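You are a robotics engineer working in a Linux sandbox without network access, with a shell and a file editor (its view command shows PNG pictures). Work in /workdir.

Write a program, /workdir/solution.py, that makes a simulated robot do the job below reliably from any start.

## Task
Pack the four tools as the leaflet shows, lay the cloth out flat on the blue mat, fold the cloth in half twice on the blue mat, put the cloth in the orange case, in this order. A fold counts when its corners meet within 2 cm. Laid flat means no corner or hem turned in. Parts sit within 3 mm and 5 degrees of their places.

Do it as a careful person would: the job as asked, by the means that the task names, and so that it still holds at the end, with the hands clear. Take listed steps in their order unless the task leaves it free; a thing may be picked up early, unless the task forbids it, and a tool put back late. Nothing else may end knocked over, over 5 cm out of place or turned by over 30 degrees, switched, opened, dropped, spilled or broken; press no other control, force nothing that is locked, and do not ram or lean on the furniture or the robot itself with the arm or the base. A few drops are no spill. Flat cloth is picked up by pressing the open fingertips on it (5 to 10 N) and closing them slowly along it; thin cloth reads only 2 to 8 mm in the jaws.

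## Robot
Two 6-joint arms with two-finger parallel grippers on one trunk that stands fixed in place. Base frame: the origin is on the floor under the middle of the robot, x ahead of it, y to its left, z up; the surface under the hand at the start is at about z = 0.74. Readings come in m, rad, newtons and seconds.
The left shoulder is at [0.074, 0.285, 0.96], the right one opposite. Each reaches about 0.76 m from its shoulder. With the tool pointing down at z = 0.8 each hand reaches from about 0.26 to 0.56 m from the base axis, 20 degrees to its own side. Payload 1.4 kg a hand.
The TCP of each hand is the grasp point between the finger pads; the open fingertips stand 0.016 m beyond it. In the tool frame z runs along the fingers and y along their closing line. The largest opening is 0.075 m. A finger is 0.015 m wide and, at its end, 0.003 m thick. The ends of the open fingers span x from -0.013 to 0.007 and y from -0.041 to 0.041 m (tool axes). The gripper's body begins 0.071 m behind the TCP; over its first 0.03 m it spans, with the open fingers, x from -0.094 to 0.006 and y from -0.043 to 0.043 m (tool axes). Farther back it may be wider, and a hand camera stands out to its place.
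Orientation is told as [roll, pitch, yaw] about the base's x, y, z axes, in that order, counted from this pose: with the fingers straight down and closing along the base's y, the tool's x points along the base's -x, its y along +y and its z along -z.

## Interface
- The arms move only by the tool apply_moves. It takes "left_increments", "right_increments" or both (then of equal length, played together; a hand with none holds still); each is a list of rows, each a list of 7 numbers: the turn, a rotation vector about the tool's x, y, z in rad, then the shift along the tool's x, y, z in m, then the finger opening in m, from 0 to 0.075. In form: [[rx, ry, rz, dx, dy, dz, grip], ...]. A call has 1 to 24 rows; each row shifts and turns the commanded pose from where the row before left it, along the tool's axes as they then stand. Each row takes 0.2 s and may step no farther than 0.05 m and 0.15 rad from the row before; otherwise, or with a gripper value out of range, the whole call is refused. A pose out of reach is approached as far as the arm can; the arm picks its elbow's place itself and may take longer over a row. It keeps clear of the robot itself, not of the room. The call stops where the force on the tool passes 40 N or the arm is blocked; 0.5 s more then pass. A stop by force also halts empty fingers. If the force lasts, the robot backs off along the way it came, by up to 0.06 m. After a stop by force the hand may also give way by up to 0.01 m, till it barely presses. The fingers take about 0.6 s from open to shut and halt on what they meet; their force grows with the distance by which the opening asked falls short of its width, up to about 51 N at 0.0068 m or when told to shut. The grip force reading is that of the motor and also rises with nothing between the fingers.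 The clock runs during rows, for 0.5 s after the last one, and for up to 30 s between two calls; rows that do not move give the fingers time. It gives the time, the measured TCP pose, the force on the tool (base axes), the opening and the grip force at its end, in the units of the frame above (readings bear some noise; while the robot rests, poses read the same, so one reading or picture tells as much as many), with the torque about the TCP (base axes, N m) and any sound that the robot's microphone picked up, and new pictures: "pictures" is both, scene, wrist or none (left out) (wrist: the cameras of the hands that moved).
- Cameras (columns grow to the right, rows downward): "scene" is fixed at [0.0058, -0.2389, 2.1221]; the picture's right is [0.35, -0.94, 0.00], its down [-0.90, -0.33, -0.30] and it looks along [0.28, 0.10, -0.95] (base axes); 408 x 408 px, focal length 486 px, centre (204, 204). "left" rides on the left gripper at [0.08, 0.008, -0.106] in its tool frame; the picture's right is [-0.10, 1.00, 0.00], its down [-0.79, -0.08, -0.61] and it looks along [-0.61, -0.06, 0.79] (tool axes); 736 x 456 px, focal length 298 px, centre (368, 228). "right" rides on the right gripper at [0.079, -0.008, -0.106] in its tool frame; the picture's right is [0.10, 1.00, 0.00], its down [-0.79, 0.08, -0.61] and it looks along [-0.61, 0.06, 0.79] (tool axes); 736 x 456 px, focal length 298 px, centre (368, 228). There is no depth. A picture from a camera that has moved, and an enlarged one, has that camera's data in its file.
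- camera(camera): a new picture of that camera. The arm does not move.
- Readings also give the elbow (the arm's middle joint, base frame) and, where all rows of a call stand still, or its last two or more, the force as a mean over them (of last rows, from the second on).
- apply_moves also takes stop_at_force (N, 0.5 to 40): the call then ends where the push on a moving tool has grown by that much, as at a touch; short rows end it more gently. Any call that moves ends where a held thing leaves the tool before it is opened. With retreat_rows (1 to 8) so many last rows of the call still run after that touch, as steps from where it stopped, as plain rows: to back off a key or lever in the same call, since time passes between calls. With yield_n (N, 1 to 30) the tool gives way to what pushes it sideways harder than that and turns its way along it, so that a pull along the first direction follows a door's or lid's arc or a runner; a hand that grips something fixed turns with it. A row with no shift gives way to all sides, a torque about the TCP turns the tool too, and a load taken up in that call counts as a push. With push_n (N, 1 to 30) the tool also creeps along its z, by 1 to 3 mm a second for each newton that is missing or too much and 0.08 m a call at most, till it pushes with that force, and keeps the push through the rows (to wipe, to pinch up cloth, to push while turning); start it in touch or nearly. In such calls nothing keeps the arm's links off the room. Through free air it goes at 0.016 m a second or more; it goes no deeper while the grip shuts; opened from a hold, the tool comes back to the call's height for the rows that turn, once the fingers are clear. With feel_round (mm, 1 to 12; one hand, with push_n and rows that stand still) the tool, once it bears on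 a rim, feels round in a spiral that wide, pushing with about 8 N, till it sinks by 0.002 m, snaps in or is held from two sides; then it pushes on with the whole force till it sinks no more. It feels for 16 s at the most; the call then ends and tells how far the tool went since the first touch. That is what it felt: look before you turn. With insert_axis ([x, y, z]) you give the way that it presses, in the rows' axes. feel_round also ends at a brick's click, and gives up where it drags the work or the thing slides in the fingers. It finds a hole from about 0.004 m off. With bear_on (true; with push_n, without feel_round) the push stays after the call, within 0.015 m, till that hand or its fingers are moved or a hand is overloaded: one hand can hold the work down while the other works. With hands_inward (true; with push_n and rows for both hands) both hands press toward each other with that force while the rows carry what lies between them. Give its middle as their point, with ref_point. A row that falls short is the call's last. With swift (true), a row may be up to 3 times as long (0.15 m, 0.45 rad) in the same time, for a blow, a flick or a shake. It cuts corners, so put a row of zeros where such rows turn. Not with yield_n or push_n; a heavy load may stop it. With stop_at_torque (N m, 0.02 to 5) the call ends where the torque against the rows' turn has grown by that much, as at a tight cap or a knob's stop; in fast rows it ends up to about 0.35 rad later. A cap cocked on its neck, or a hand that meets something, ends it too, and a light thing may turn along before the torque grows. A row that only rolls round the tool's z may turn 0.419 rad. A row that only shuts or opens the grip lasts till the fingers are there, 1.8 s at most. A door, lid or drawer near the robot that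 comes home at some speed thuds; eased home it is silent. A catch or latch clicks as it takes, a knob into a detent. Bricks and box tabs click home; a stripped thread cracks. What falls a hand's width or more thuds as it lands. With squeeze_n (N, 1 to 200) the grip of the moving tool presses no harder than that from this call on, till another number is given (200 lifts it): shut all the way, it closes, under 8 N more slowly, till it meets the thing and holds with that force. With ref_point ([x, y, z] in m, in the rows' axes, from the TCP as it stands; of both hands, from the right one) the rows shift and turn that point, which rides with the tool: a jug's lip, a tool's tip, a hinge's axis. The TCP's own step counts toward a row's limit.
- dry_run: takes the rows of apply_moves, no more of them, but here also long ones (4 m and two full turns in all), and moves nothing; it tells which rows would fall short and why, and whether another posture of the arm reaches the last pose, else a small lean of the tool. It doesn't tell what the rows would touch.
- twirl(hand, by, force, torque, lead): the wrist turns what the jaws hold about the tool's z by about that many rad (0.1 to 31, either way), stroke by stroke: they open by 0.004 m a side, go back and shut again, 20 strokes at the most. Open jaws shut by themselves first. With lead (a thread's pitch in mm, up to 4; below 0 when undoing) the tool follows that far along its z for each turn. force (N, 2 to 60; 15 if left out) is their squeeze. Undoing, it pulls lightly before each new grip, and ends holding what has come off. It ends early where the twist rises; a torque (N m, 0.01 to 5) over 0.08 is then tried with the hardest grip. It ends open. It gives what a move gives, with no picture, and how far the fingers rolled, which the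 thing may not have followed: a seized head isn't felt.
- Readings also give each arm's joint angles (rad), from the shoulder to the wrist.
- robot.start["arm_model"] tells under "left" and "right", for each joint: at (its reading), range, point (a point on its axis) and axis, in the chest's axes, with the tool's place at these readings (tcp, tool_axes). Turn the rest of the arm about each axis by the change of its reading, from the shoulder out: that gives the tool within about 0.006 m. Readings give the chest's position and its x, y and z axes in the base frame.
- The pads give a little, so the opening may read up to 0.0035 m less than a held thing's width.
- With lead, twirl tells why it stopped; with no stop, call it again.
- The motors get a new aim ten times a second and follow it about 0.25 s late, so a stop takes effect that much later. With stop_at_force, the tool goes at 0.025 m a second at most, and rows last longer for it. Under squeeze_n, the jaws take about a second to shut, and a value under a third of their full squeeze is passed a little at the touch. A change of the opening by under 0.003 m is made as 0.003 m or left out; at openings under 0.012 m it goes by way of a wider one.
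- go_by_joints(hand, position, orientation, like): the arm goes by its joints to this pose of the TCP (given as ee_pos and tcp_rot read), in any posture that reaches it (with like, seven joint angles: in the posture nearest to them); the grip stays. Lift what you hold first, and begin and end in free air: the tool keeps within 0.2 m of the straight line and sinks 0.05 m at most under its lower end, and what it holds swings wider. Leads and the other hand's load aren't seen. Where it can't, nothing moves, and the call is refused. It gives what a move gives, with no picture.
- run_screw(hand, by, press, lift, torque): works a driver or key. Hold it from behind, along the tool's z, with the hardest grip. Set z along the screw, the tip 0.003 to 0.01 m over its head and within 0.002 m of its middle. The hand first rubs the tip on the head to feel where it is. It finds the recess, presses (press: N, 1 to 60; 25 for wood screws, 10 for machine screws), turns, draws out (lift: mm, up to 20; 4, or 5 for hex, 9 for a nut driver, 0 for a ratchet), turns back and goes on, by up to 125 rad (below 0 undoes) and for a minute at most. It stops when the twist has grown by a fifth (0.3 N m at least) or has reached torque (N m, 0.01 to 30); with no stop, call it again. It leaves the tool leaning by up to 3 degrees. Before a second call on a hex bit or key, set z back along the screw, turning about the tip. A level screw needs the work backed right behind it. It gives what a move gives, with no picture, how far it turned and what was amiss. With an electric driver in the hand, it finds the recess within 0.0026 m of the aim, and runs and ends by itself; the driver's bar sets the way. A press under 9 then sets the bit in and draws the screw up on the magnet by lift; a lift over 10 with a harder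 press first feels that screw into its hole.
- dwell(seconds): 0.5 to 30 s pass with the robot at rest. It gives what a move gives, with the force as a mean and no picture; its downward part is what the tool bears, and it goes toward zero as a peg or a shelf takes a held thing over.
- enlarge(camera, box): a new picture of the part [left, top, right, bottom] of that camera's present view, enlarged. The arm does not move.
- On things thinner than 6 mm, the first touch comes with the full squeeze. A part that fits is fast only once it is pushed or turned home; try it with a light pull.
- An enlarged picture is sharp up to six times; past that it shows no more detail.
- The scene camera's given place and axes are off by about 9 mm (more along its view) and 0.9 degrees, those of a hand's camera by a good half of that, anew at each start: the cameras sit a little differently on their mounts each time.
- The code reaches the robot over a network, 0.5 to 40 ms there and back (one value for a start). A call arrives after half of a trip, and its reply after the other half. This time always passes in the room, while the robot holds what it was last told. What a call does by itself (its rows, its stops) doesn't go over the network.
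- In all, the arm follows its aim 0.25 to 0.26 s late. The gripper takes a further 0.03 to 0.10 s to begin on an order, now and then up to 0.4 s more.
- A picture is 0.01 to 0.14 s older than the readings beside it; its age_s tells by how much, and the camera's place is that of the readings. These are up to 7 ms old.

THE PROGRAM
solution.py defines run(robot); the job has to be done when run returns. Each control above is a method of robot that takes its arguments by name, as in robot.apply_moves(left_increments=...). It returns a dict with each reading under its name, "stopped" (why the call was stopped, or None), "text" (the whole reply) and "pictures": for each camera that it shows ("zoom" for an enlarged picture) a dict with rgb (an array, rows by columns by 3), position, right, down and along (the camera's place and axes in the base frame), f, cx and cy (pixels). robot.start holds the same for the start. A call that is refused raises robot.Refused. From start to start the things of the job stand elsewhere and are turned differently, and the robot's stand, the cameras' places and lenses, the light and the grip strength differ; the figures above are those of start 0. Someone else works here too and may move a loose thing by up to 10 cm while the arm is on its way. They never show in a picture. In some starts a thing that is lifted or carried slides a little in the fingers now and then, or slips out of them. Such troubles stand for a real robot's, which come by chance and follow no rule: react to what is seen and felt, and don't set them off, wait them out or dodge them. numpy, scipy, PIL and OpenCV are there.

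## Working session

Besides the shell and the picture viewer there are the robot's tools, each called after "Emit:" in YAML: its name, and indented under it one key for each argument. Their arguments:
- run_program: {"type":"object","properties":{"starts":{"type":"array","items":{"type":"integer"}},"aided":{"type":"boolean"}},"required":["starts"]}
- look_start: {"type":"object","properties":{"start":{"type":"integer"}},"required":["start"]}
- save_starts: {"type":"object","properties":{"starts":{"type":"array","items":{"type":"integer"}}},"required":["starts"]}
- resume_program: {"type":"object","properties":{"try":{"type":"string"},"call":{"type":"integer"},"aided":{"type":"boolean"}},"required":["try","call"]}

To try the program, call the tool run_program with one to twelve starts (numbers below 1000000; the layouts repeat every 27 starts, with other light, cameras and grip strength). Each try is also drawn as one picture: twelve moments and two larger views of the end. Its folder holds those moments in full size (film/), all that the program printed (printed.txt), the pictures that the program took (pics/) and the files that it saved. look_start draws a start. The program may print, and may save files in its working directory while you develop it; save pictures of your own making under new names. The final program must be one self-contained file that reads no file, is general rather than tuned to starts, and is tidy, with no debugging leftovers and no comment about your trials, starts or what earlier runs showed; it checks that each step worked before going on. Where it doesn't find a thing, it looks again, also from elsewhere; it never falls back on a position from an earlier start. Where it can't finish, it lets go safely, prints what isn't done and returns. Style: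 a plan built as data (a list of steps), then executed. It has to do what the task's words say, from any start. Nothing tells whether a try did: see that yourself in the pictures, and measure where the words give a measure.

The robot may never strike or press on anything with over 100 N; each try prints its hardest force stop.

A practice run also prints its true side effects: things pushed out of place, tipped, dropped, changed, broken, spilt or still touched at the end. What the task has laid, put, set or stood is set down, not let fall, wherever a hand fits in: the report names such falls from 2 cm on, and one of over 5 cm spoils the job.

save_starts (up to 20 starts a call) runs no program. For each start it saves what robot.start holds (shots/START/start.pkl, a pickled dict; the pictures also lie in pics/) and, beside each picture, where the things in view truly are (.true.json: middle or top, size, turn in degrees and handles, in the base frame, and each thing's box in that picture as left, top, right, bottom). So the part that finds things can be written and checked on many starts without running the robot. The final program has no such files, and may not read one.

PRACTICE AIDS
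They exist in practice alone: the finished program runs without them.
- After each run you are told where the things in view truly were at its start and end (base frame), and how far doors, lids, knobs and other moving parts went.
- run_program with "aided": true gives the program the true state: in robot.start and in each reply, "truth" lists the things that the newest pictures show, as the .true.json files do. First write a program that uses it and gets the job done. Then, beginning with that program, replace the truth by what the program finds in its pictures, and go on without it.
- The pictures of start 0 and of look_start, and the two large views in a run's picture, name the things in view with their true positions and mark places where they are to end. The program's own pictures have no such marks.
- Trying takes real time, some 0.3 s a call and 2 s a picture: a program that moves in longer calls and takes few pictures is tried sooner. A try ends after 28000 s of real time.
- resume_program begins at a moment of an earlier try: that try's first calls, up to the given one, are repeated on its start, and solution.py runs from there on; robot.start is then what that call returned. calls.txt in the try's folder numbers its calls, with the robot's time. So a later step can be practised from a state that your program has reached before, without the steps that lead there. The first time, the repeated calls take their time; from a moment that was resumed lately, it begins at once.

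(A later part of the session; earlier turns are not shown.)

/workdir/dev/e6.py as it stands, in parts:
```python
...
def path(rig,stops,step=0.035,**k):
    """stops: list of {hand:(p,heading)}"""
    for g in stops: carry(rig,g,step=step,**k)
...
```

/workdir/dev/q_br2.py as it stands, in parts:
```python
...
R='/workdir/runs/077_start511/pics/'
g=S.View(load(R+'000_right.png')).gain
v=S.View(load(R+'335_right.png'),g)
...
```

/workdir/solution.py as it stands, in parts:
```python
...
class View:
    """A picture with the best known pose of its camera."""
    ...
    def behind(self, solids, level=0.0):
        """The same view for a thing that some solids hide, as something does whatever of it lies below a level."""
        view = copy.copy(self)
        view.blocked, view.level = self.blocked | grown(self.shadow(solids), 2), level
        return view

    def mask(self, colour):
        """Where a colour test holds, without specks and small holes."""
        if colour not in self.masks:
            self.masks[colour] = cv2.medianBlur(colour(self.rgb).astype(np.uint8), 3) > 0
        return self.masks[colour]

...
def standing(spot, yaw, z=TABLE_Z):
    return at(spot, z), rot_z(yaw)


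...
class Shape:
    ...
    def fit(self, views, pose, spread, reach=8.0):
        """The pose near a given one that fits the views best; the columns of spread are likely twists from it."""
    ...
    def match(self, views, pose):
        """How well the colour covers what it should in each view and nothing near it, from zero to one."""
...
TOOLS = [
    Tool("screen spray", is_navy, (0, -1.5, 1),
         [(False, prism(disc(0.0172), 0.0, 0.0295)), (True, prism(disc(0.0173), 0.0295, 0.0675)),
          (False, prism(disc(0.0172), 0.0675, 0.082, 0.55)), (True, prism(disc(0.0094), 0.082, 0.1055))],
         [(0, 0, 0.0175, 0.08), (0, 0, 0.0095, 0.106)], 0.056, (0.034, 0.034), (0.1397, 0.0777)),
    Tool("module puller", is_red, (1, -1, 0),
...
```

Emit:
run_program:
  starts: [506,511,512,513,514,515,516,517]

```text
start 506: the program ran to its end; ended at 852 s after 569 calls; force stops 0; side effects: none; picture: runs/079_start506/film.png
truly, at the start (base frame, m): screen spray middle [0.657, -0.333, 0.793], turned -173.0 degrees; module puller middle [0.599, -0.42, 0.772], turned -114.0 degrees; dusting brush middle [0.632, -0.269, 0.785], turned -93.0 degrees; pocket torch middle [0.568, -0.361, 0.782], turned 0.0 degrees; cloth middle [0.434, 0.371, 0.762], its own corners [[0.336, 0.414, 0.744], [0.384, 0.359, 0.741], [0.448, 0.252, 0.741], [0.462, 0.471, 0.741]], 21% lying open; blue mat top [0.41, 0.01, 0.742], turned -90.0 degrees; orange case top [0.338, -0.325, 0.744], turned -90.0 degrees; service case middle [0.375, -0.325, 0.758], turned -90.0 degrees; brush holder middle [0.57, -0.295, 0.749], turned -90.0 degrees
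truly, at the end (base frame, m): screen spray middle [0.478, -0.247, 0.797], turned -160.0 degrees; module puller middle [0.477, -0.305, 0.776], turned -90.0 degrees; dusting brush middle [0.478, -0.36, 0.789], turned 0.0 degrees; pocket torch middle [0.479, -0.404, 0.786], turned -74.0 degrees; cloth middle [0.396, 0.026, 0.743], its own corners [[0.559, 0.178, 0.743], [0.543, -0.136, 0.743], [0.231, -0.127, 0.743], [0.246, 0.185, 0.756]], 99% lying open; blue mat top [0.41, 0.01, 0.742], turned -90.0 degrees; orange case top [0.338, -0.325, 0.744], turned -90.0 degrees; service case middle [0.375, -0.325, 0.758], turned -90.0 degrees; brush holder middle [0.57, -0.295, 0.749], turned -90.0 degrees
Could not fold the cloth again: the doubled cloth could not be pinched.
Could not check the first fold: the fold is not neat.
Could not fold the cloth again: the doubled cloth could not be pinched.
Could not check the first fold: the fold is not neat.
Could not lay the cloth out flat: the cloth does not lie flat.
Not done: lay the cloth out flat; fold the cloth once; check the first fold; fold the cloth again; smooth the folded cloth; draw the folded cloth straight; check the second fold; put the cloth in the case; check the cloth in the case; check the tools in the case.

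start 511: the program ran to its end; ended at 857 s after 540 calls; force stops 0; side effects: none; picture: runs/079_start511/film.png
truly, at the start (base frame, m): screen spray middle [0.729, -0.4, 0.793], turned 149.0 degrees; module puller middle [0.536, -0.54, 0.772], turned 120.0 degrees; dusting brush middle [0.585, -0.384, 0.785], turned -17.0 degrees; pocket torch middle [0.596, -0.29, 0.782], turned 98.0 degrees; cloth middle [0.357, 0.32, 0.757], its own corners [[0.227, 0.315, 0.745], [0.3, 0.292, 0.74], [0.446, 0.263, 0.743], [0.423, 0.455, 0.741]], 33% lying open; blue mat top [0.36, -0.04, 0.742], turned -90.0 degrees; orange case top [0.288, -0.375, 0.744], turned -90.0 degrees; service case middle [0.325, -0.375, 0.758], turned -90.0 degrees; brush holder middle [0.52, -0.345, 0.749], turned -90.0 degrees; case leaflet middle [0.689, -0.037, 0.873], turned -91.0 degrees
truly, at the end (base frame, m): screen spray middle [0.429, -0.297, 0.797], turned 83.0 degrees; module puller middle [0.428, -0.356, 0.776], turned 90.0 degrees; dusting brush middle [0.429, -0.409, 0.789], turned 0.0 degrees; pocket torch middle [0.428, -0.454, 0.786], turned 50.0 degrees; cloth middle [0.367, -0.044, 0.744], its own corners [[0.206, 0.109, 0.751], [0.237, -0.172, 0.743], [0.528, -0.201, 0.743], [0.495, 0.102, 0.743]], 94% lying open; blue mat top [0.36, -0.04, 0.742], turned -90.0 degrees; orange case top [0.288, -0.375, 0.744], turned -90.0 degrees; brush holder middle [0.52, -0.345, 0.749], turned -90.0 degrees; case leaflet middle [0.689, -0.037, 0.873], turned -91.0 degrees; service case middle [0.325, -0.375, 0.758], turned -90.0 degrees; scrap tray middle [0.38, 0.545, 0.755], turned -90.0 degrees
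Could not lay the cloth out flat: the cloth does not lie flat.
Not done: lay the cloth out flat; fold the cloth once; check the first fold; fold the cloth again; smooth the folded cloth; draw the folded cloth straight; check the second fold; put the cloth in the case; check the cloth in the case; check the tools in the case.

start 512: the program ran to its end; ended at 873 s after 526 calls; force stops 0; side effects: none; picture: runs/079_start512/film.png
truly, at the start (base frame, m): screen spray middle [0.534, -0.427, 0.793], turned -83.0 degrees; module puller middle [0.615, -0.276, 0.772], turned -4.0 degrees; dusting brush middle [0.611, -0.469, 0.785], turned -36.0 degrees; pocket torch middle [0.614, -0.409, 0.782], turned 124.0 degrees; cloth middle [0.438, 0.325, 0.756], its own corners [[0.316, 0.374, 0.745], [0.363, 0.317, 0.741], [0.488, 0.264, 0.742], [0.545, 0.433, 0.741]], 34% lying open; blue mat top [0.36, 0.01, 0.742], turned -90.0 degrees; orange case top [0.288, -0.325, 0.744], turned -90.0 degrees; service case middle [0.325, -0.325, 0.758], turned -90.0 degrees; brush holder middle [0.52, -0.295, 0.749], turned -90.0 degrees
truly, at the end (base frame, m): dusting brush middle [0.429, -0.359, 0.789], turned -1.0 degrees; pocket torch middle [0.428, -0.404, 0.786], turned 158.0 degrees; cloth middle [0.413, 0.02, 0.745], its own corners [[0.539, 0.192, 0.743], [0.534, -0.113, 0.743], [0.282, -0.146, 0.744], [0.26, 0.152, 0.756]], 86% lying open; blue mat top [0.36, 0.01, 0.742], turned -90.0 degrees; orange case top [0.288, -0.325, 0.744], turned -90.0 degrees; case leaflet middle [0.701, -0.003, 0.873], turned -90.0 degrees; service case middle [0.325, -0.325, 0.758], turned -90.0 degrees
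Could not smooth the folded cloth: the fold is not neat.
Could not lay the cloth out flat: the cloth does not lie flat.
Not done: lay the cloth out flat; fold the cloth once; check the first fold; fold the cloth again; smooth the folded cloth; draw the folded cloth straight; check the second fold; put the cloth in the case; check the cloth in the case; check the tools in the case.

start 513: the program ran to its end; ended at 858 s after 539 calls; force stops 0; side effects: none; picture: runs/079_start513/film.png
truly, at the start (base frame, m): screen spray middle [0.665, -0.349, 0.793], turned -167.0 degrees; module puller middle [0.572, -0.466, 0.772], turned -30.0 degrees; dusting brush middle [0.666, -0.402, 0.785], turned -168.0 degrees; pocket torch middle [0.651, -0.279, 0.782], turned -7.0 degrees; cloth middle [0.4, 0.343, 0.761], its own corners [[0.296, 0.388, 0.741], [0.339, 0.332, 0.741], [0.467, 0.281, 0.741], [0.442, 0.427, 0.741]], 21% lying open; blue mat top [0.41, 0.01, 0.742], turned -90.0 degrees; orange case top [0.338, -0.325, 0.744], turned -90.0 degrees; service case middle [0.375, -0.325, 0.758], turned -90.0 degrees; brush holder middle [0.57, -0.295, 0.749], turned -90.0 degrees
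truly, at the end (base frame, m): screen spray middle [0.479, -0.248, 0.797], turned -101.0 degrees; module puller middle [0.477, -0.305, 0.776], turned -90.0 degrees; dusting brush middle [0.479, -0.358, 0.789], turned 180.0 degrees; cloth middle [0.414, -0.026, 0.744], its own corners [[0.225, -0.143, 0.743], [0.526, -0.204, 0.76], [0.599, 0.086, 0.748], [0.294, 0.16, 0.743]], 98% lying open; blue mat top [0.41, 0.01, 0.742], turned -90.0 degrees; orange case top [0.338, -0.325, 0.744], turned -90.0 degrees; service case middle [0.375, -0.325, 0.758], turned -90.0 degrees; brush holder middle [0.57, -0.295, 0.749], turned -90.0 degrees
Could not lay the cloth out flat: the cloth does not lie flat.
Could not lay the cloth out flat: the cloth does not lie flat.
Not done: lay the cloth out flat; fold the cloth once; check the first fold; fold the cloth again; smooth the folded cloth; draw the folded cloth straight; check the second fold; put the cloth in the case; check the cloth in the case; check the tools in the case.

start 514: the program ran to its end; ended at 857 s after 572 calls; force stops 0; side effects: none; picture: runs/079_start514/film.png
truly, at the start (base frame, m): screen spray middle [0.656, -0.237, 0.793], turned 81.0 degrees; module puller middle [0.583, -0.346, 0.772], turned -49.0 degrees; dusting brush middle [0.631, -0.41, 0.785], turned -160.0 degrees; pocket torch middle [0.659, -0.366, 0.782], turned -173.0 degrees; cloth middle [0.431, 0.388, 0.759], its own corners [[0.314, 0.406, 0.746], [0.386, 0.361, 0.741], [0.518, 0.342, 0.742], [0.492, 0.508, 0.741]], 24% lying open; blue mat top [0.41, 0.06, 0.742], turned -90.0 degrees; orange case top [0.338, -0.275, 0.744], turned -90.0 degrees; service case middle [0.375, -0.275, 0.758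], turned -90.0 degrees; brush holder middle [0.57, -0.245, 0.749], turned -90.0 degrees
truly, at the end (base frame, m): screen spray middle [0.464, -0.198, 0.797], turned 83.0 degrees; module puller middle [0.472, -0.255, 0.784], turned -83.0 degrees; dusting brush middle [0.474, -0.309, 0.789], turned -174.0 degrees; pocket torch middle [0.479, -0.355, 0.786], turned -143.0 degrees; cloth middle [0.402, 0.063, 0.745], its own corners [[0.527, 0.241, 0.743], [0.239, 0.196, 0.743], [0.271, -0.115, 0.743], [0.571, -0.043, 0.743]], 94% lying open; blue mat top [0.41, 0.06, 0.742], turned -90.0 degrees; orange case top [0.332, -0.289, 0.744], turned -85.0 degrees; service case middle [0.368, -0.285, 0.758], turned -85.0 degrees; brush holder middle [0.57, -0.245, 0.749], turned -90.0 degrees; case leaflet middle [0.731, 0.053, 0.873], turned -90.0 degrees
Could not lay the cloth out flat: the cloth does not lie flat.
Not done: lay the cloth out flat; fold the cloth once; check the first fold; fold the cloth again; smooth the folded cloth; draw the folded cloth straight; check the second fold; put the cloth in the case; check the cloth in the case; check the tools in the case.

start 515: the program ran to its end; ended at 1015 s after 602 calls; force stops 0; side effects: none; picture: runs/079_start515/film.png
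truly, at the start (base frame, m): screen spray middle [0.632, -0.193, 0.793], turned 69.0 degrees; module puller middle [0.444, -0.443, 0.772], turned 116.0 degrees; dusting brush middle [0.7, -0.346, 0.785], turned -54.0 degrees; pocket torch middle [0.633, -0.304, 0.782], turned 54.0 degrees; cloth middle [0.461, 0.434, 0.763], its own corners [[0.353, 0.464, 0.741], [0.417, 0.401, 0.74], [0.546, 0.362, 0.741], [0.45, 0.505, 0.741]], 22% lying open; blue mat top [0.41, 0.06, 0.742], turned -90.0 degrees; orange case top [0.338, -0.275, 0.744], turned -90.0 degrees; service case middle [0.375, -0.275, 0.758], turned -90.0 degrees; brush holder middle [0.57, -0.245, 0.749], turned -90.0 degrees
truly, at the end (base frame, m): screen spray middle [0.478, -0.196, 0.797], turned -3.0 degrees; module puller middle [0.479, -0.256, 0.776], turned 90.0 degrees; dusting brush middle [0.479, -0.31, 0.789], turned 0.0 degrees; pocket torch middle [0.478, -0.355, 0.786], turned 75.0 degrees; cloth middle [0.331, -0.288, 0.748], its own corners [[0.252, -0.215, 0.756], [0.267, -0.228, 0.768], [0.27, -0.214, 0.745], [0.269, -0.213, 0.755]], 27% lying open; blue mat top [0.41, 0.06, 0.742], turned -90.0 degrees; orange case top [0.338, -0.275, 0.744], turned -90.0 degrees; service case middle [0.375, -0.275, 0.758], turned -90.0 degrees; brush holder middle [0.57, -0.245, 0.749], turned -90.0 degrees; scrap tray middle [0.43, 0.645, 0.755], turned -90.0 degrees; case leaflet middle [0.773, -0.053, 0.873], turned -89.0 degrees
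Could not smooth the folded cloth: the fold is not neat.
The corners of a fold may lie over 2 cm apart, and there is no time to fold afresh.
All done.

start 516: the program ran to its end; ended at 515 s after 364 calls; force stops 0; side effects: none; picture: runs/079_start516/film.png
truly, at the start (base frame, m): screen spray middle [0.679, -0.375, 0.793], turned 37.0 degrees; module puller middle [0.414, -0.425, 0.772], turned -51.0 degrees; dusting brush middle [0.527, -0.386, 0.785], turned 127.0 degrees; pocket torch middle [0.65, -0.131, 0.782], turned -123.0 degrees; cloth middle [0.403, 0.462, 0.76], its own corners [[0.29, 0.493, 0.741], [0.358, 0.43, 0.741], [0.481, 0.432, 0.741], [0.425, 0.594, 0.751]], 25% lying open; blue mat top [0.36, 0.11, 0.742], turned -90.0 degrees; orange case top [0.288, -0.225, 0.744], turned -90.0 degrees; service case middle [0.325, -0.225, 0.758], turned -90.0 degrees; brush holder middle [0.52, -0.195, 0.749], turned -90.0 degrees; case leaflet middle [0.704, 0.135, 0.873], turned -89.0 degrees
truly, at the end (base frame, m): screen spray middle [0.429, -0.147, 0.797], turned 25.0 degrees; module puller middle [0.429, -0.206, 0.776], turned 90.0 degrees; dusting brush middle [0.429, -0.26, 0.789], turned 179.0 degrees; pocket torch middle [0.428, -0.306, 0.786], turned -96.0 degrees; cloth middle [0.286, -0.232, 0.748], its own corners [[0.219, -0.148, 0.746], [0.215, -0.154, 0.745], [0.221, -0.157, 0.745], [0.225, -0.152, 0.748]], 24% lying open; blue mat top [0.36, 0.11, 0.742], turned -90.0 degrees; orange case top [0.288, -0.225, 0.744], turned -90.0 degrees; brush holder middle [0.52, -0.195, 0.749], turned -90.0 degrees; service case middle [0.325, -0.225, 0.758], turned -90.0 degrees; scrap tray middle [0.38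, 0.695, 0.755], turned -90.0 degrees; case leaflet middle [0.704, 0.135, 0.873], turned -89.0 degrees
Could not check the tools in the case: not in its pocket: screen spray.
Could not check the tools in the case: not in its pocket: screen spray.
Not done: check the tools in the case.

start 517: the program ran to its end; ended at 612 s after 380 calls; force stops 1, the hardest at 40 N; side effects: none; picture: runs/079_start517/film.png
truly, at the start (base frame, m): screen spray middle [0.429, -0.578, 0.793], turned 92.0 degrees; module puller middle [0.602, -0.431, 0.772], turned 47.0 degrees; dusting brush middle [0.635, -0.226, 0.785], turned 140.0 degrees; pocket torch middle [0.656, -0.344, 0.782], turned -3.0 degrees; cloth middle [0.375, 0.283, 0.759], its own corners [[0.329, 0.377, 0.741], [0.322, 0.293, 0.743], [0.361, 0.163, 0.743], [0.421, 0.362, 0.741]], 21% lying open; blue mat top [0.41, -0.04, 0.742], turned -90.0 degrees; orange case top [0.338, -0.375, 0.744], turned -90.0 degrees; service case middle [0.375, -0.375, 0.758], turned -90.0 degrees; brush holder middle [0.57, -0.345, 0.749], turned -90.0 degrees
truly, at the end (base frame, m): screen spray middle [0.479, -0.297, 0.797], turned 63.0 degrees; module puller middle [0.479, -0.355, 0.776], turned 90.0 degrees; dusting brush middle [0.478, -0.41, 0.789], turned -180.0 degrees; pocket torch middle [0.493, -0.443, 0.799], turned 80.0 degrees; cloth middle [0.375, 0.283, 0.759], its own corners [[0.329, 0.377, 0.741], [0.322, 0.293, 0.743], [0.361, 0.163, 0.743], [0.421, 0.362, 0.741]], 21% lying open; blue mat top [0.41, -0.04, 0.742], turned -90.0 degrees; orange case top [0.338, -0.375, 0.744], turned -90.0 degrees; service case middle [0.375, -0.375, 0.758], turned -90.0 degrees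; brush holder middle [0.57, -0.345, 0.749], turned -90.0 degrees; scrap tray middle [0.43, 0.545, 0.755], turned -90.0 degrees; case leaflet middle [0.769, -0.08, 0.873], turned -90.0 degrees
Could not pack the pocket torch: the pocket torch could not be packed.
Could not pack the pocket torch: the pocket torch could not be packed.
Not done: pack the pocket torch; lay the cloth out flat; fold the cloth once; check the first fold; fold the cloth again; smooth the folded cloth; draw the folded cloth straight; check the second fold; put the cloth in the case; check the cloth in the case; check the tools in the case.
```

```bash
cd /workdir; cp dev/final_078.py solution.py; for s in 511 513 514 517; do echo $s; grep -vn "apply_moves$\|camera$\|enlarge$" runs/079_start$s/calls.txt | head -5; done; sed -n 200,241p dev/src/55_packing.py; sed -n 268,272p dev/src/55_packing.py; sed -n 495,570p dev/src/70_cloth.py; python - <<'E'
from PIL import Image
ims=[Image.open('/workdir/runs/079_start%d/film.png'%s).convert('RGB') for s in (514,517)]
print([i.size for i in ims])
E
```

```text
511
154:154 182.5 s go_by_joints
161:161 190.4 s go_by_joints
513
473:473 748.4 s go_by_joints
474:474 749.1 s go_by_joints
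514
88:88 110.2 s go_by_joints
327:327 404.8 s go_by_joints
334:334 415.3 s go_by_joints
360:360 458.2 s go_by_joints
371:371 470.1 s go_by_joints
517
191:191 220.1 s go_by_joints
    rig.go("right", *hold.hand_for(stand, 0.016), step=0.015)
    rig.settle({"right": hold.hand_for(stand, 0.008)}, 0.002, 3)
    hold.feel()
    hold.lower(MAT_Z)
    hold.release()


def set_aside(rig, hold):
    """After a mishap, stand a tool that is still held on the mat, or else right below the hand."""
    try:
        hold.feel()
        stand_tool(rig, hold, stands_on_mat(rig, hold.tool))
    except Trouble:
        hold.feel()
        hold.lower(MAT_Z)
        hold.release()


def seat_tool(rig, hold):
    """Bring a held tool over its pocket and lower it to the case's floor; if it lands on the foam, try beside that."""
    depth = FOAM_Z - FLOOR_Z
    seat = hold.bring([chained(rig.poses[CASE.name], hold.tool.pocket)], depth + 0.03)
    drift = np.zeros(3)
    for miss in SEAT_SEARCH:
        p, R = hold.hand_for(seat, depth + 0.005)
        rig.settle({"right": (p + at(miss - 0.7 * drift[:2], 0.0), R)}, 0.0007, 7)
        DBG.log("over", DBG.off(hold.tool.name, hold.pose), DBG.rel(hold.tool.name)); rig.look("right", learn=False)  #dbg
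        over = hold.pose[0]
        for push in (0.016, 0.008):
            hold.feel()
            rig.nudge("right", -push * UP, rows=4)
            drift = hold.pose[0] - over
            DBG.log("dipped", round(hold.pose[0][2] - seat[0][2], 4), np.round(drift * 1000, 1), DBG.rel(hold.tool.name))  #dbg
            if hold.pose[0][2] - seat[0][2] < depth - 0.0055:
                if hold.lower(seat[0][2]) < depth / 2:
                    return hold.release()
                break
        rig.nudge("right", (hold.arm.reading[0] - hold.arm.command[0] + 0.022)[2] * UP, rows=3)
        hold.check()
    raise Trouble("the %s does not go into its pocket" % hold.tool.name)


            DBG.log("TROUBLE", trouble, where(trouble)); print("T", trouble)  #dbg
            set_aside(rig, hold)
            raise


    elif short < 0.008:
        way = AHEAD * np.sign(sheet.middle - square[sheet.depth(square).argmin()])
    way = way if room_on_mat(rig, sheet, way) > 0.018 else -way
    DBG.log("smooth", round(short, 3), round(narrow, 3), way)  #dbg
    return min(room_on_mat(rig, sheet, way) + 0.004, 0.055) * way


class Spreading:
    """What has been done to the cloth since it was last a crumple."""

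    def __init__(self, rig):
        self.rig, self.tips, self.areas = rig, [], []
        self.trailing = self.way = -AHEAD
        self.just_laid, self.touches = False, []

    def slide(self, sheet, stroke):
        self.just_laid, self.way = False, unit(stroke) if stroke[0] else self.way
        self.touches.append("slide")
        return slide_cloth(self.rig, sheet, stroke)

    def smooth(self, sheet):
        """Slide the cloth and iron its corners by turns: the blunt ones, and those of a hem that has not unrolled."""
        square, hemmed = sheet.square(), shortfalls(sheet)[0] > 0.012
        curled = square[(sheet.depth(square) < -0.009) | hemmed & ((square - sheet.middle) @ self.trailing < 0)]
        if len(curled) == 0 or "slide" not in self.touches[-1:] or unevenness(sheet) > 4:
            return self.slide(sheet, smoothing_stroke(self.rig, sheet, self.way))
        self.touches.append("iron")
        for corner in curled:
            iron_corner(self.rig, sheet, corner)
        return True

    def lay(self, sheet):
        """Lay the cloth by an edge; where that has led nowhere, start afresh from a tip."""
        areas, hint = self.areas + [sheet.area], self.trailing * self.just_laid
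        self.areas, self.just_laid, self.touches, trailing = areas, False, [], None
        if sheet.middle[1] < self.rig.mat[1] - 0.13:
            return fetch_cloth(self.rig, sheet)
        stuck = len(areas) > 3 and sheet.area < min(0.6, max(areas[:-3]) + 0.05)
        on_mat = (np.abs(sheet.middle - self.rig.mat[:2]) < MAT_HALF).all()
        if on_mat and len(areas) == 1 and not self.tips and 0.21 < sheet.area < 0.34 and sheet.sides()[0].max() < 0.22:
            trailing = unfold_packet(self.rig, sheet)
        elif on_mat and not stuck:
            trailing = lay_by_edge(self.rig, sheet, hint, len(areas) > 1 and sheet.area < min(0.62, areas[-2] + 0.04))
        if trailing is None:
            self.areas, trailing = [], open_crumple(self.rig, sheet, self.tips)
        self.trailing, self.way, self.just_laid = trailing, trailing, True


def spread_cloth(rig):
    """Lay the cloth out and smooth it, again and again if need be, till its outline is a whole square on the mat."""
    spreading, look = Spreading(rig), find_cloth if rig.sheet is None else watch_mat
    for turn in range(30):
        if rig.time > ALLOWANCE:
            break
        try:
            rig.sheet = sheet = look(rig)
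            look, touches = watch_mat, len(spreading.touches)
            DBG.checkpoint(sheet_views=[v.n for v in sheet.views], spreading={k: v for k, v in vars(spreading).items() if k != "rig"})  #dbg
            if lies_square(sheet) and unevenness(sheet) < 1 + 0.3 * (touches > 3) + max(turn - 14, 0) / 25:
                stroke = centring_stroke(rig, sheet)
                if stroke is None:
                    DBG.log("FLAT"); DBG.cloth("flat")  #dbg
                    return
                helped = touches < 12 and spreading.slide(sheet, stroke)
            else:
                helped = (lies_square(sheet) and touches < 3 + 3 * (unevenness(sheet) < 3) + 3 * (unevenness(sheet) < 1.8)
                          and spreading.smooth(sheet))
            if not helped:
                spreading.lay(sheet)
        except Trouble as trouble:
            DBG.log("TROUBLE", trouble, where(trouble))  #dbg
            put_cloth_down(rig)
    raise Trouble("the cloth does not lie flat")


[(1280, 1000), (1280, 1000)]
```

View /workdir/runs/079_start517/film.png

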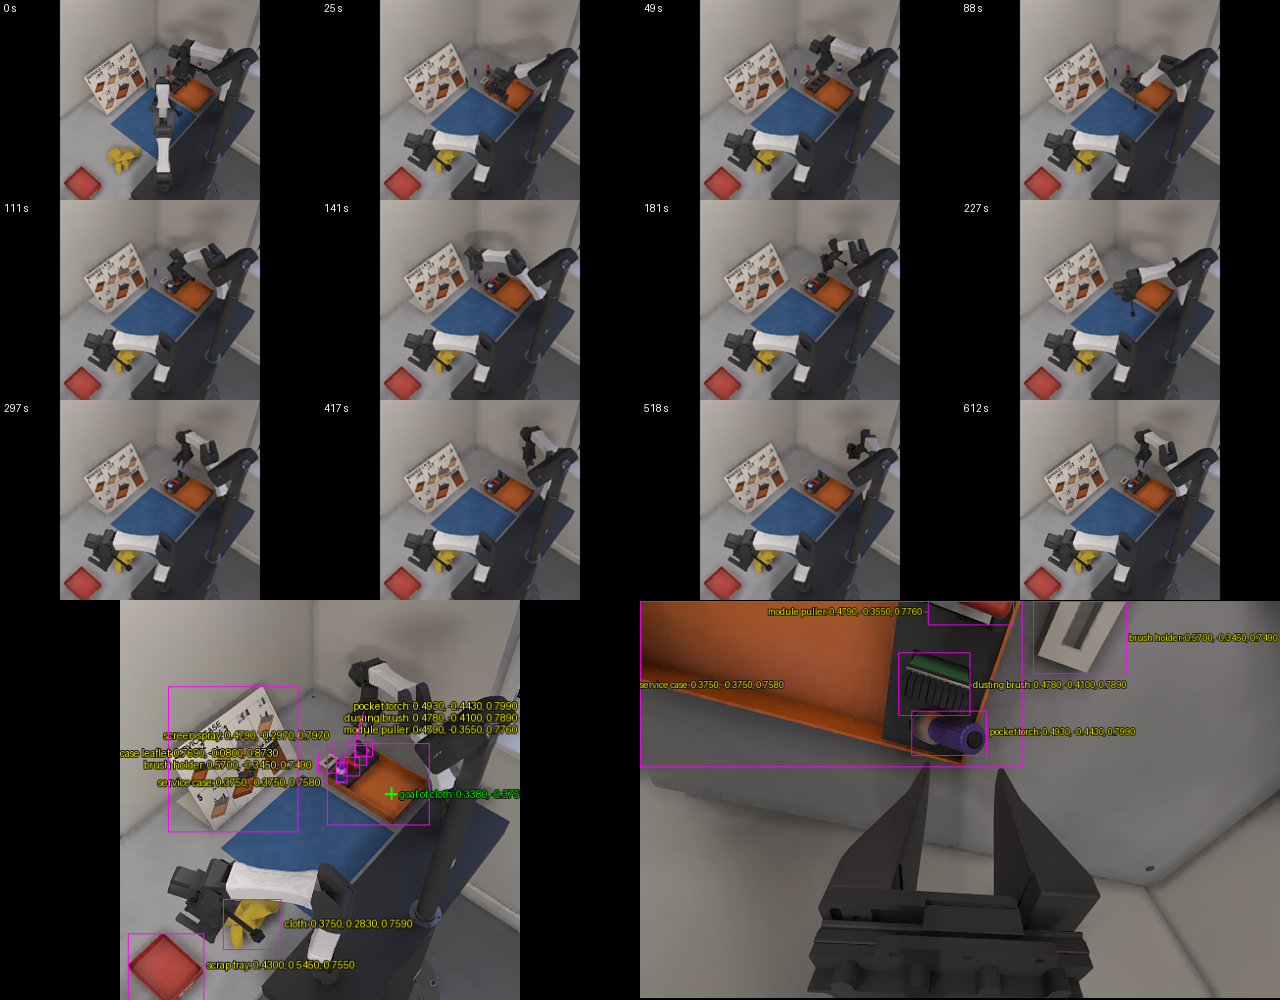

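View /workdir/runs/079_start514/film.png

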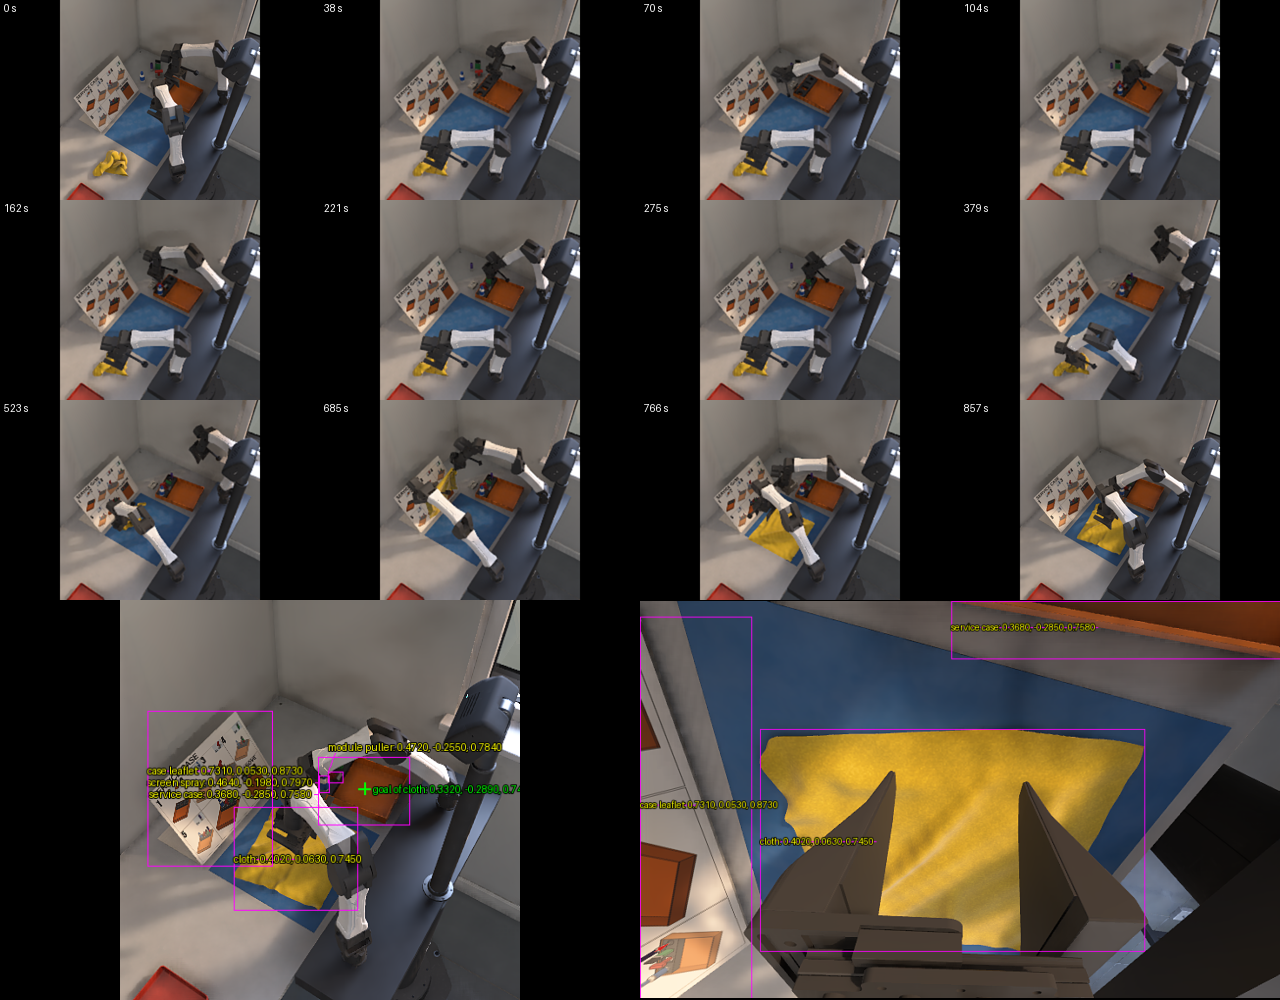

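```bash
cd /workdir; cmp solution.py dev/final_078.py && grep -n "^ALLOWANCE" solution.py; for s in 517 514 516; do echo $s; ls runs/079_start$s/pics/*_right.png | sed 's/.*\///; s/_right.png//' | sort -n | tr '\n' ' ' | cut -c1-620; echo; done; python - <<'E'
from PIL import Image, ImageDraw
import glob
def sheet(s,lo,hi,name,n=16):
    fs=sorted(glob.glob('/workdir/runs/079_start%d/pics/*_right.png'%s),key=lambda f:int(f.split('/')[-1].split('_')[0]))
    fs=[f for f in fs if lo<=int(f.split('/')[-1].split('_')[0])<=hi][:n]
    W=Image.new('RGB',(4*400,((len(fs)+3)//4)*248))
    for i,f in enumerate(fs):
        im=Image.open(f).convert('RGB').resize((400,248)); ImageDraw.Draw(im).text((4,4),f.split('/')[-1],fill=(255,255,0)); W.paste(im,(400*(i%4),248*(i//4)))
    W.save('/workdir/dev/'+name)
sheet(517,150,260,'q1.png',20)
sheet(514,88,190,'q2.png',20)
E
```

```text
654:ALLOWANCE, TIME_TO_REFOLD = 5000, 220
517
000 002 021 024 026 029 031 033 037 040 044 046 050 052 054 058 061 066 068 077 079 083 087 090 102 111 113 116 121 123 131 134 138 142 145 158 166 178 185 194 206 218 222 225 228 230 232 234 237 241 243 246 248 250 253 255 257 260 265 267 270 272 275 277 279 283 285 288 290 292 294 297 299 302 307 309 312 314 316 318 321 324 327 330 332 334 336 338 341 343 348 350 354 356 358 360 362 366 368 371 373 375 377 379 382 384 389 391 394 397 399 401 403 406 408 411 414 416 418 420 422 425 

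514
000 002 021 024 026 029 031 033 037 039 043 046 050 052 054 057 060 067 069 078 080 086 093 096 107 110 113 116 118 120 123 126 128 132 138 140 155 157 163 168 170 182 193 204 211 220 227 237 245 255 265 267 277 279 282 284 287 289 291 293 295 301 303 312 315 320 325 327 340 357 359 361 369 376 387 389 392 403 415 428 431 445 447 449 461 463 466 479 482 488 506 509 512 525 528 535 538 554 557 565 568 575 578 585 588 596 599 606 609 616 619 

516
000 002 021 024 026 029 031 033 037 039 043 045 049 051 054 057 062 068 071 086 089 092 100 103 113 119 125 127 138 141 143 150 153 166 168 174 179 181 190 211 213 215 228 230 237 240 245 259 262 272 275 283 286 288 302 305 307 336 344 347 358 368 371 376 378 380 391 393 395 397 399 401 403 405 408 
```

View /workdir/dev/q1.png

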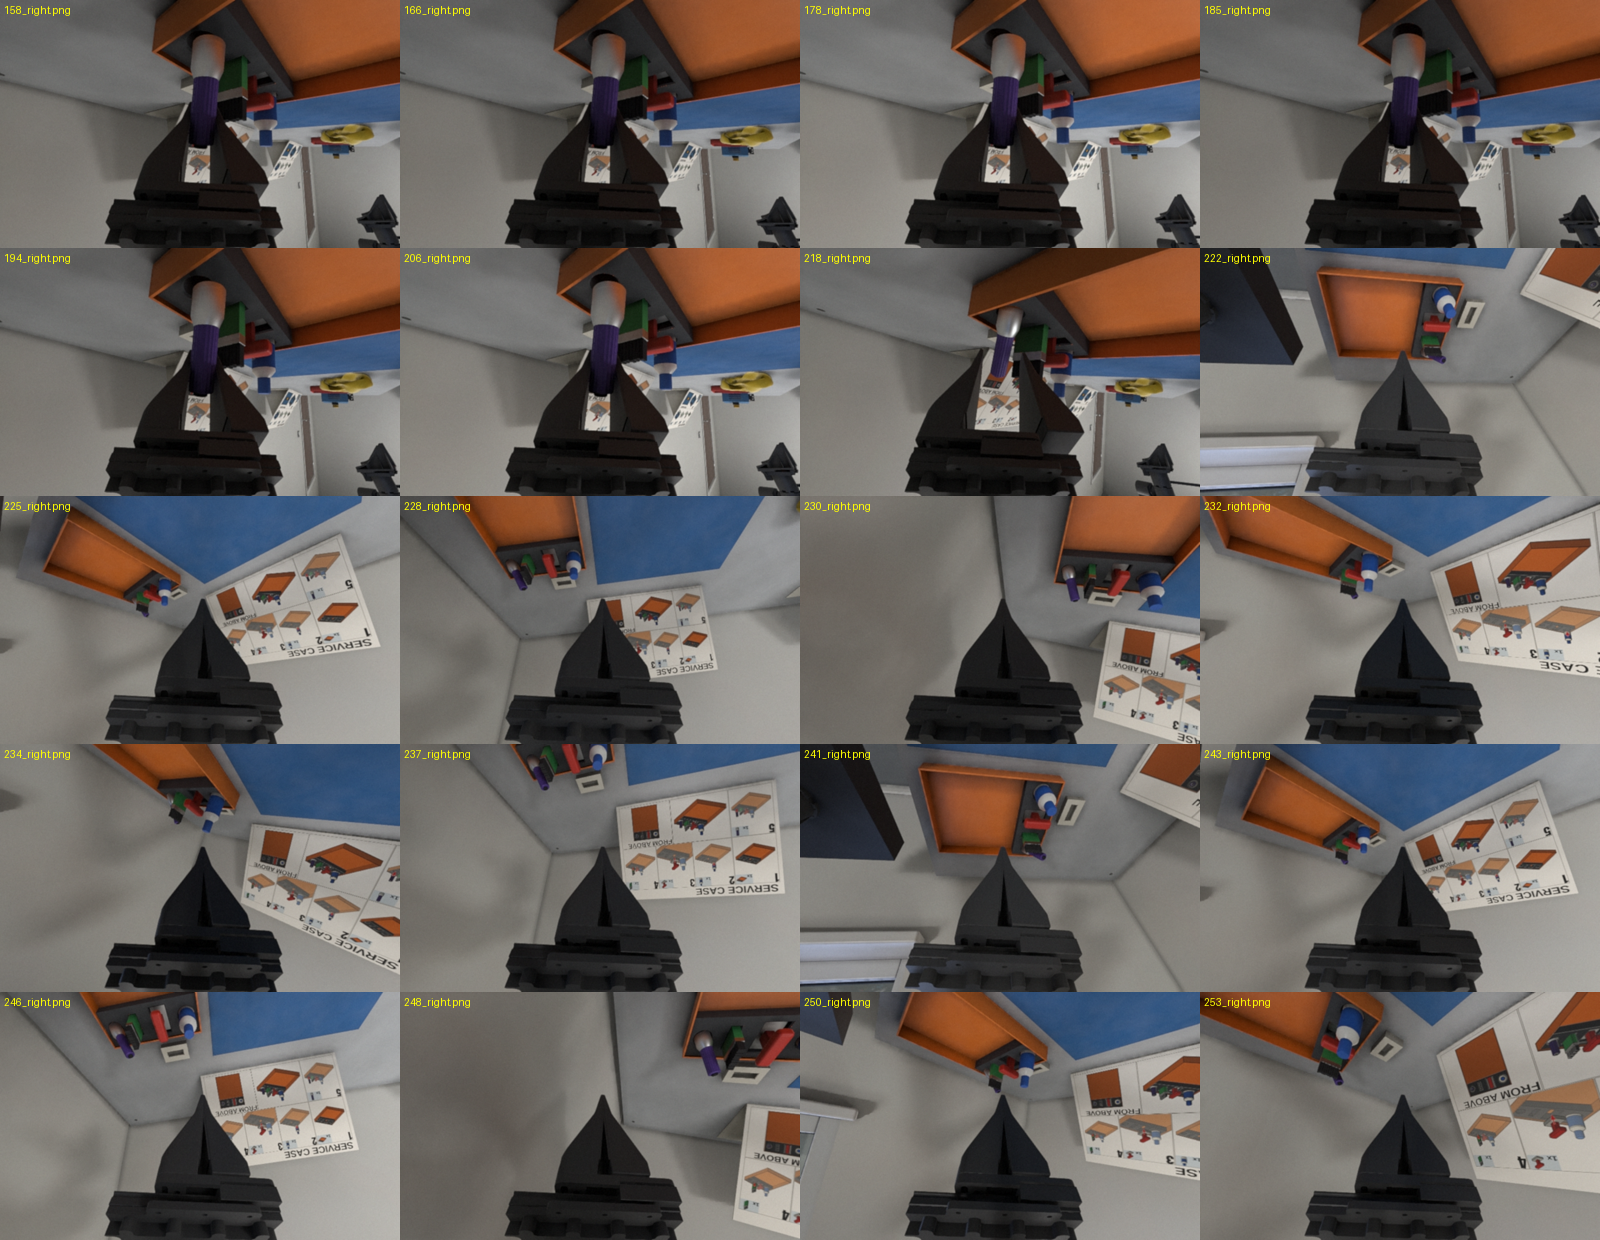

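View /workdir/dev/q2.png

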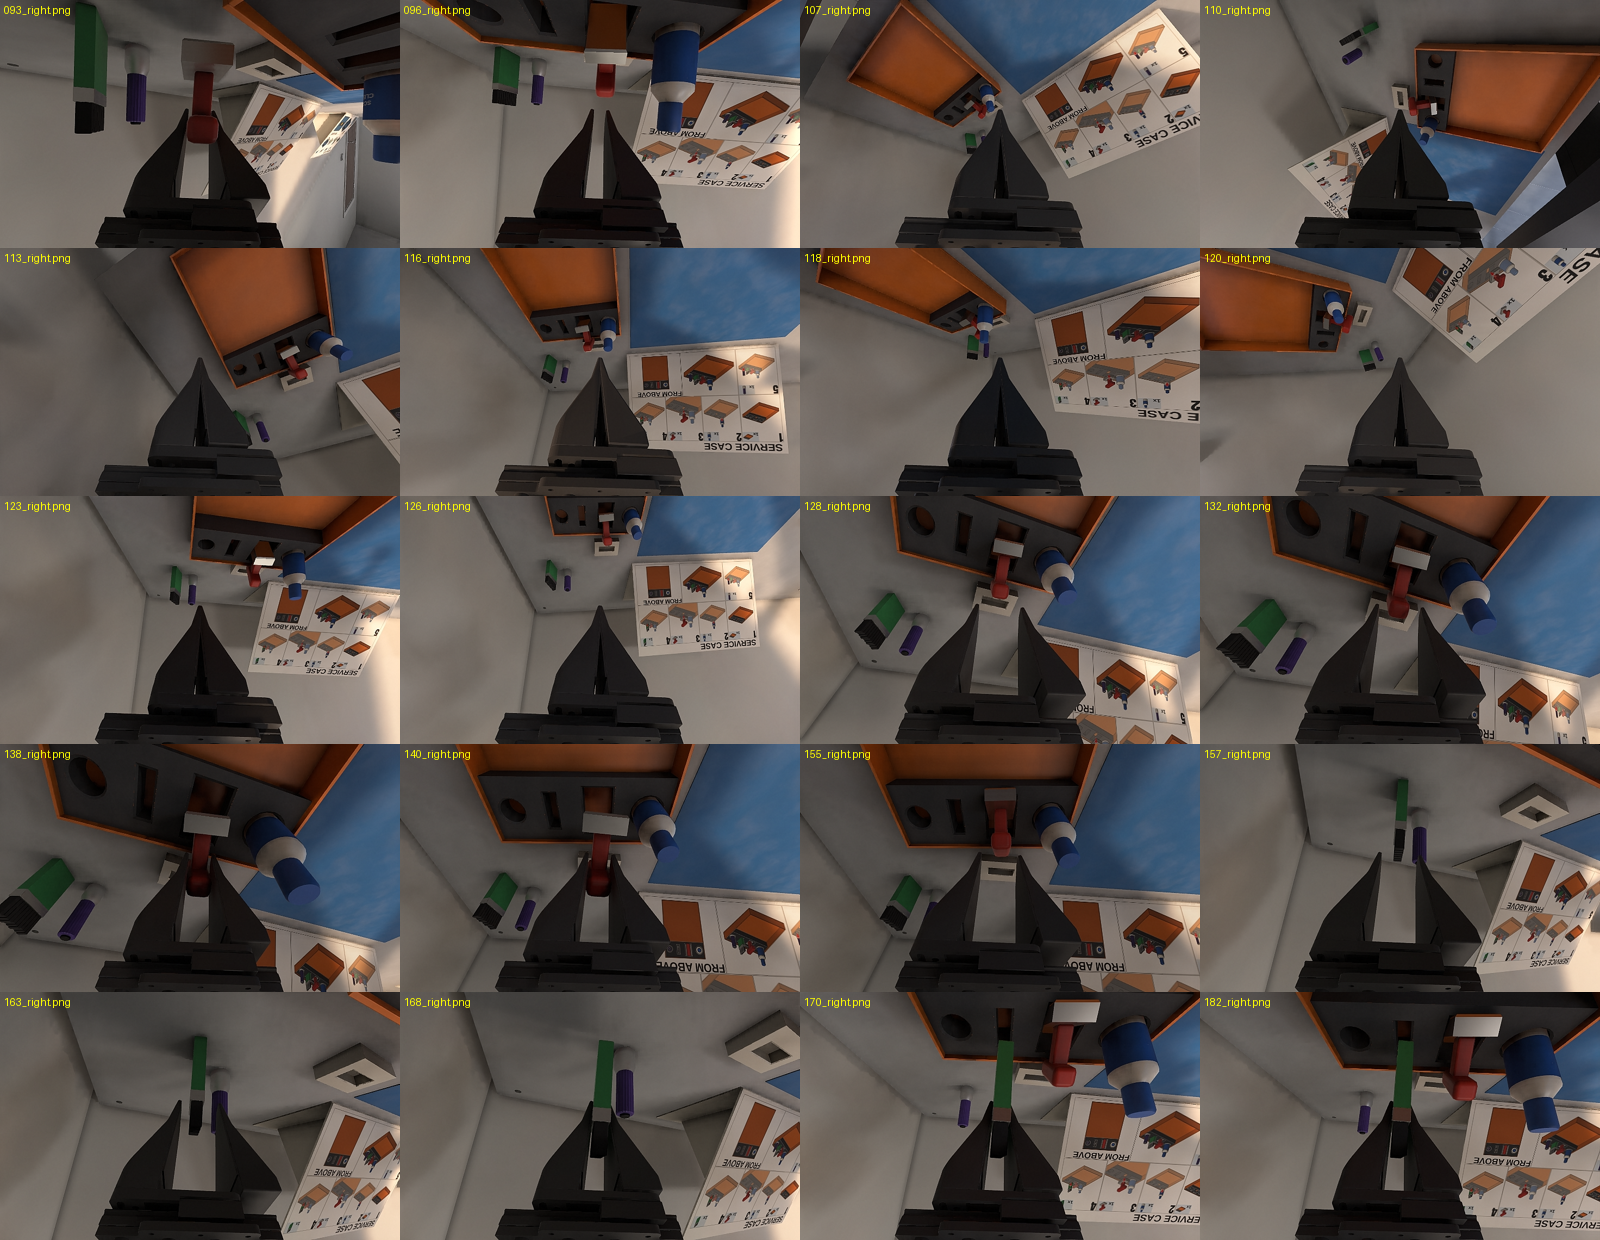

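```bash
cd /workdir/dev; cat > q_fin.py <<'E'
import sys, json, glob, numpy as np
sys.path.insert(0,'/workdir')
import solution as S
from PIL import Image
def load(f):
    d=json.load(open(f[:-4]+'.json')); d['rgb']=np.array(Image.open(f).convert('RGB')); return d
T=S.TOOLS[0]; tiles=[]
def score(v,xy):
    v=v.behind([],S.FOAM_Z); best=0
    for dx in (-0.02,0,0.02):
        for dy in (-0.02,0,0.02):
            pose=T.fit([v],S.standing(np.add(xy,(dx,dy)),0.0,S.FLOOR_Z),S.STANDING,10.0)
            best=max(best,T.match([v],pose)[0])
    return round(float(best),2)
for run,xy,sl in (('079_start516',(0.429,-0.147),slice(-6,None)),('077_start508',(0.429,-0.347),slice(-6,None)),('079_start516',(0.429,-0.147),slice(7,11))):
    R='/workdir/runs/%s/pics/'%run
    g=S.View(load(R+'000_right.png')).gain; out=[]
    for f in sorted(glob.glob(R+'*_right.png'),key=lambda f:int(f.split('/')[-1].split('_')[0]))[sl]:
        v=S.View(load(f),g); out.append((f.split('/')[-1][:-10],score(v,xy)))
        if len(tiles)<3:
            im=np.clip(v.rgb,0,255).astype(np.uint8); m=im.copy(); m[v.mask(S.is_navy)]=(255,0,255); tiles.append(np.vstack([im,m])[::1,100:640])
    print(run,out)
Image.fromarray(np.hstack(tiles)).save('q1.png')
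E
timeout 90 python q_fin.py
```

```text
079_start516 [('397', 0.17), ('399', 0.25), ('401', 0.4), ('403', 0.3), ('405', 0.2), ('408', 0.22)]
077_start508 [('1107', 0.38), ('1109', 0.17), ('1111', 0.72), ('1113', 0.52), ('1115', 0.22), ('1117', 0.65)]
079_start516 [('033', 0.0), ('037', 0.0), ('039', 0.0), ('043', 0.0)]
```

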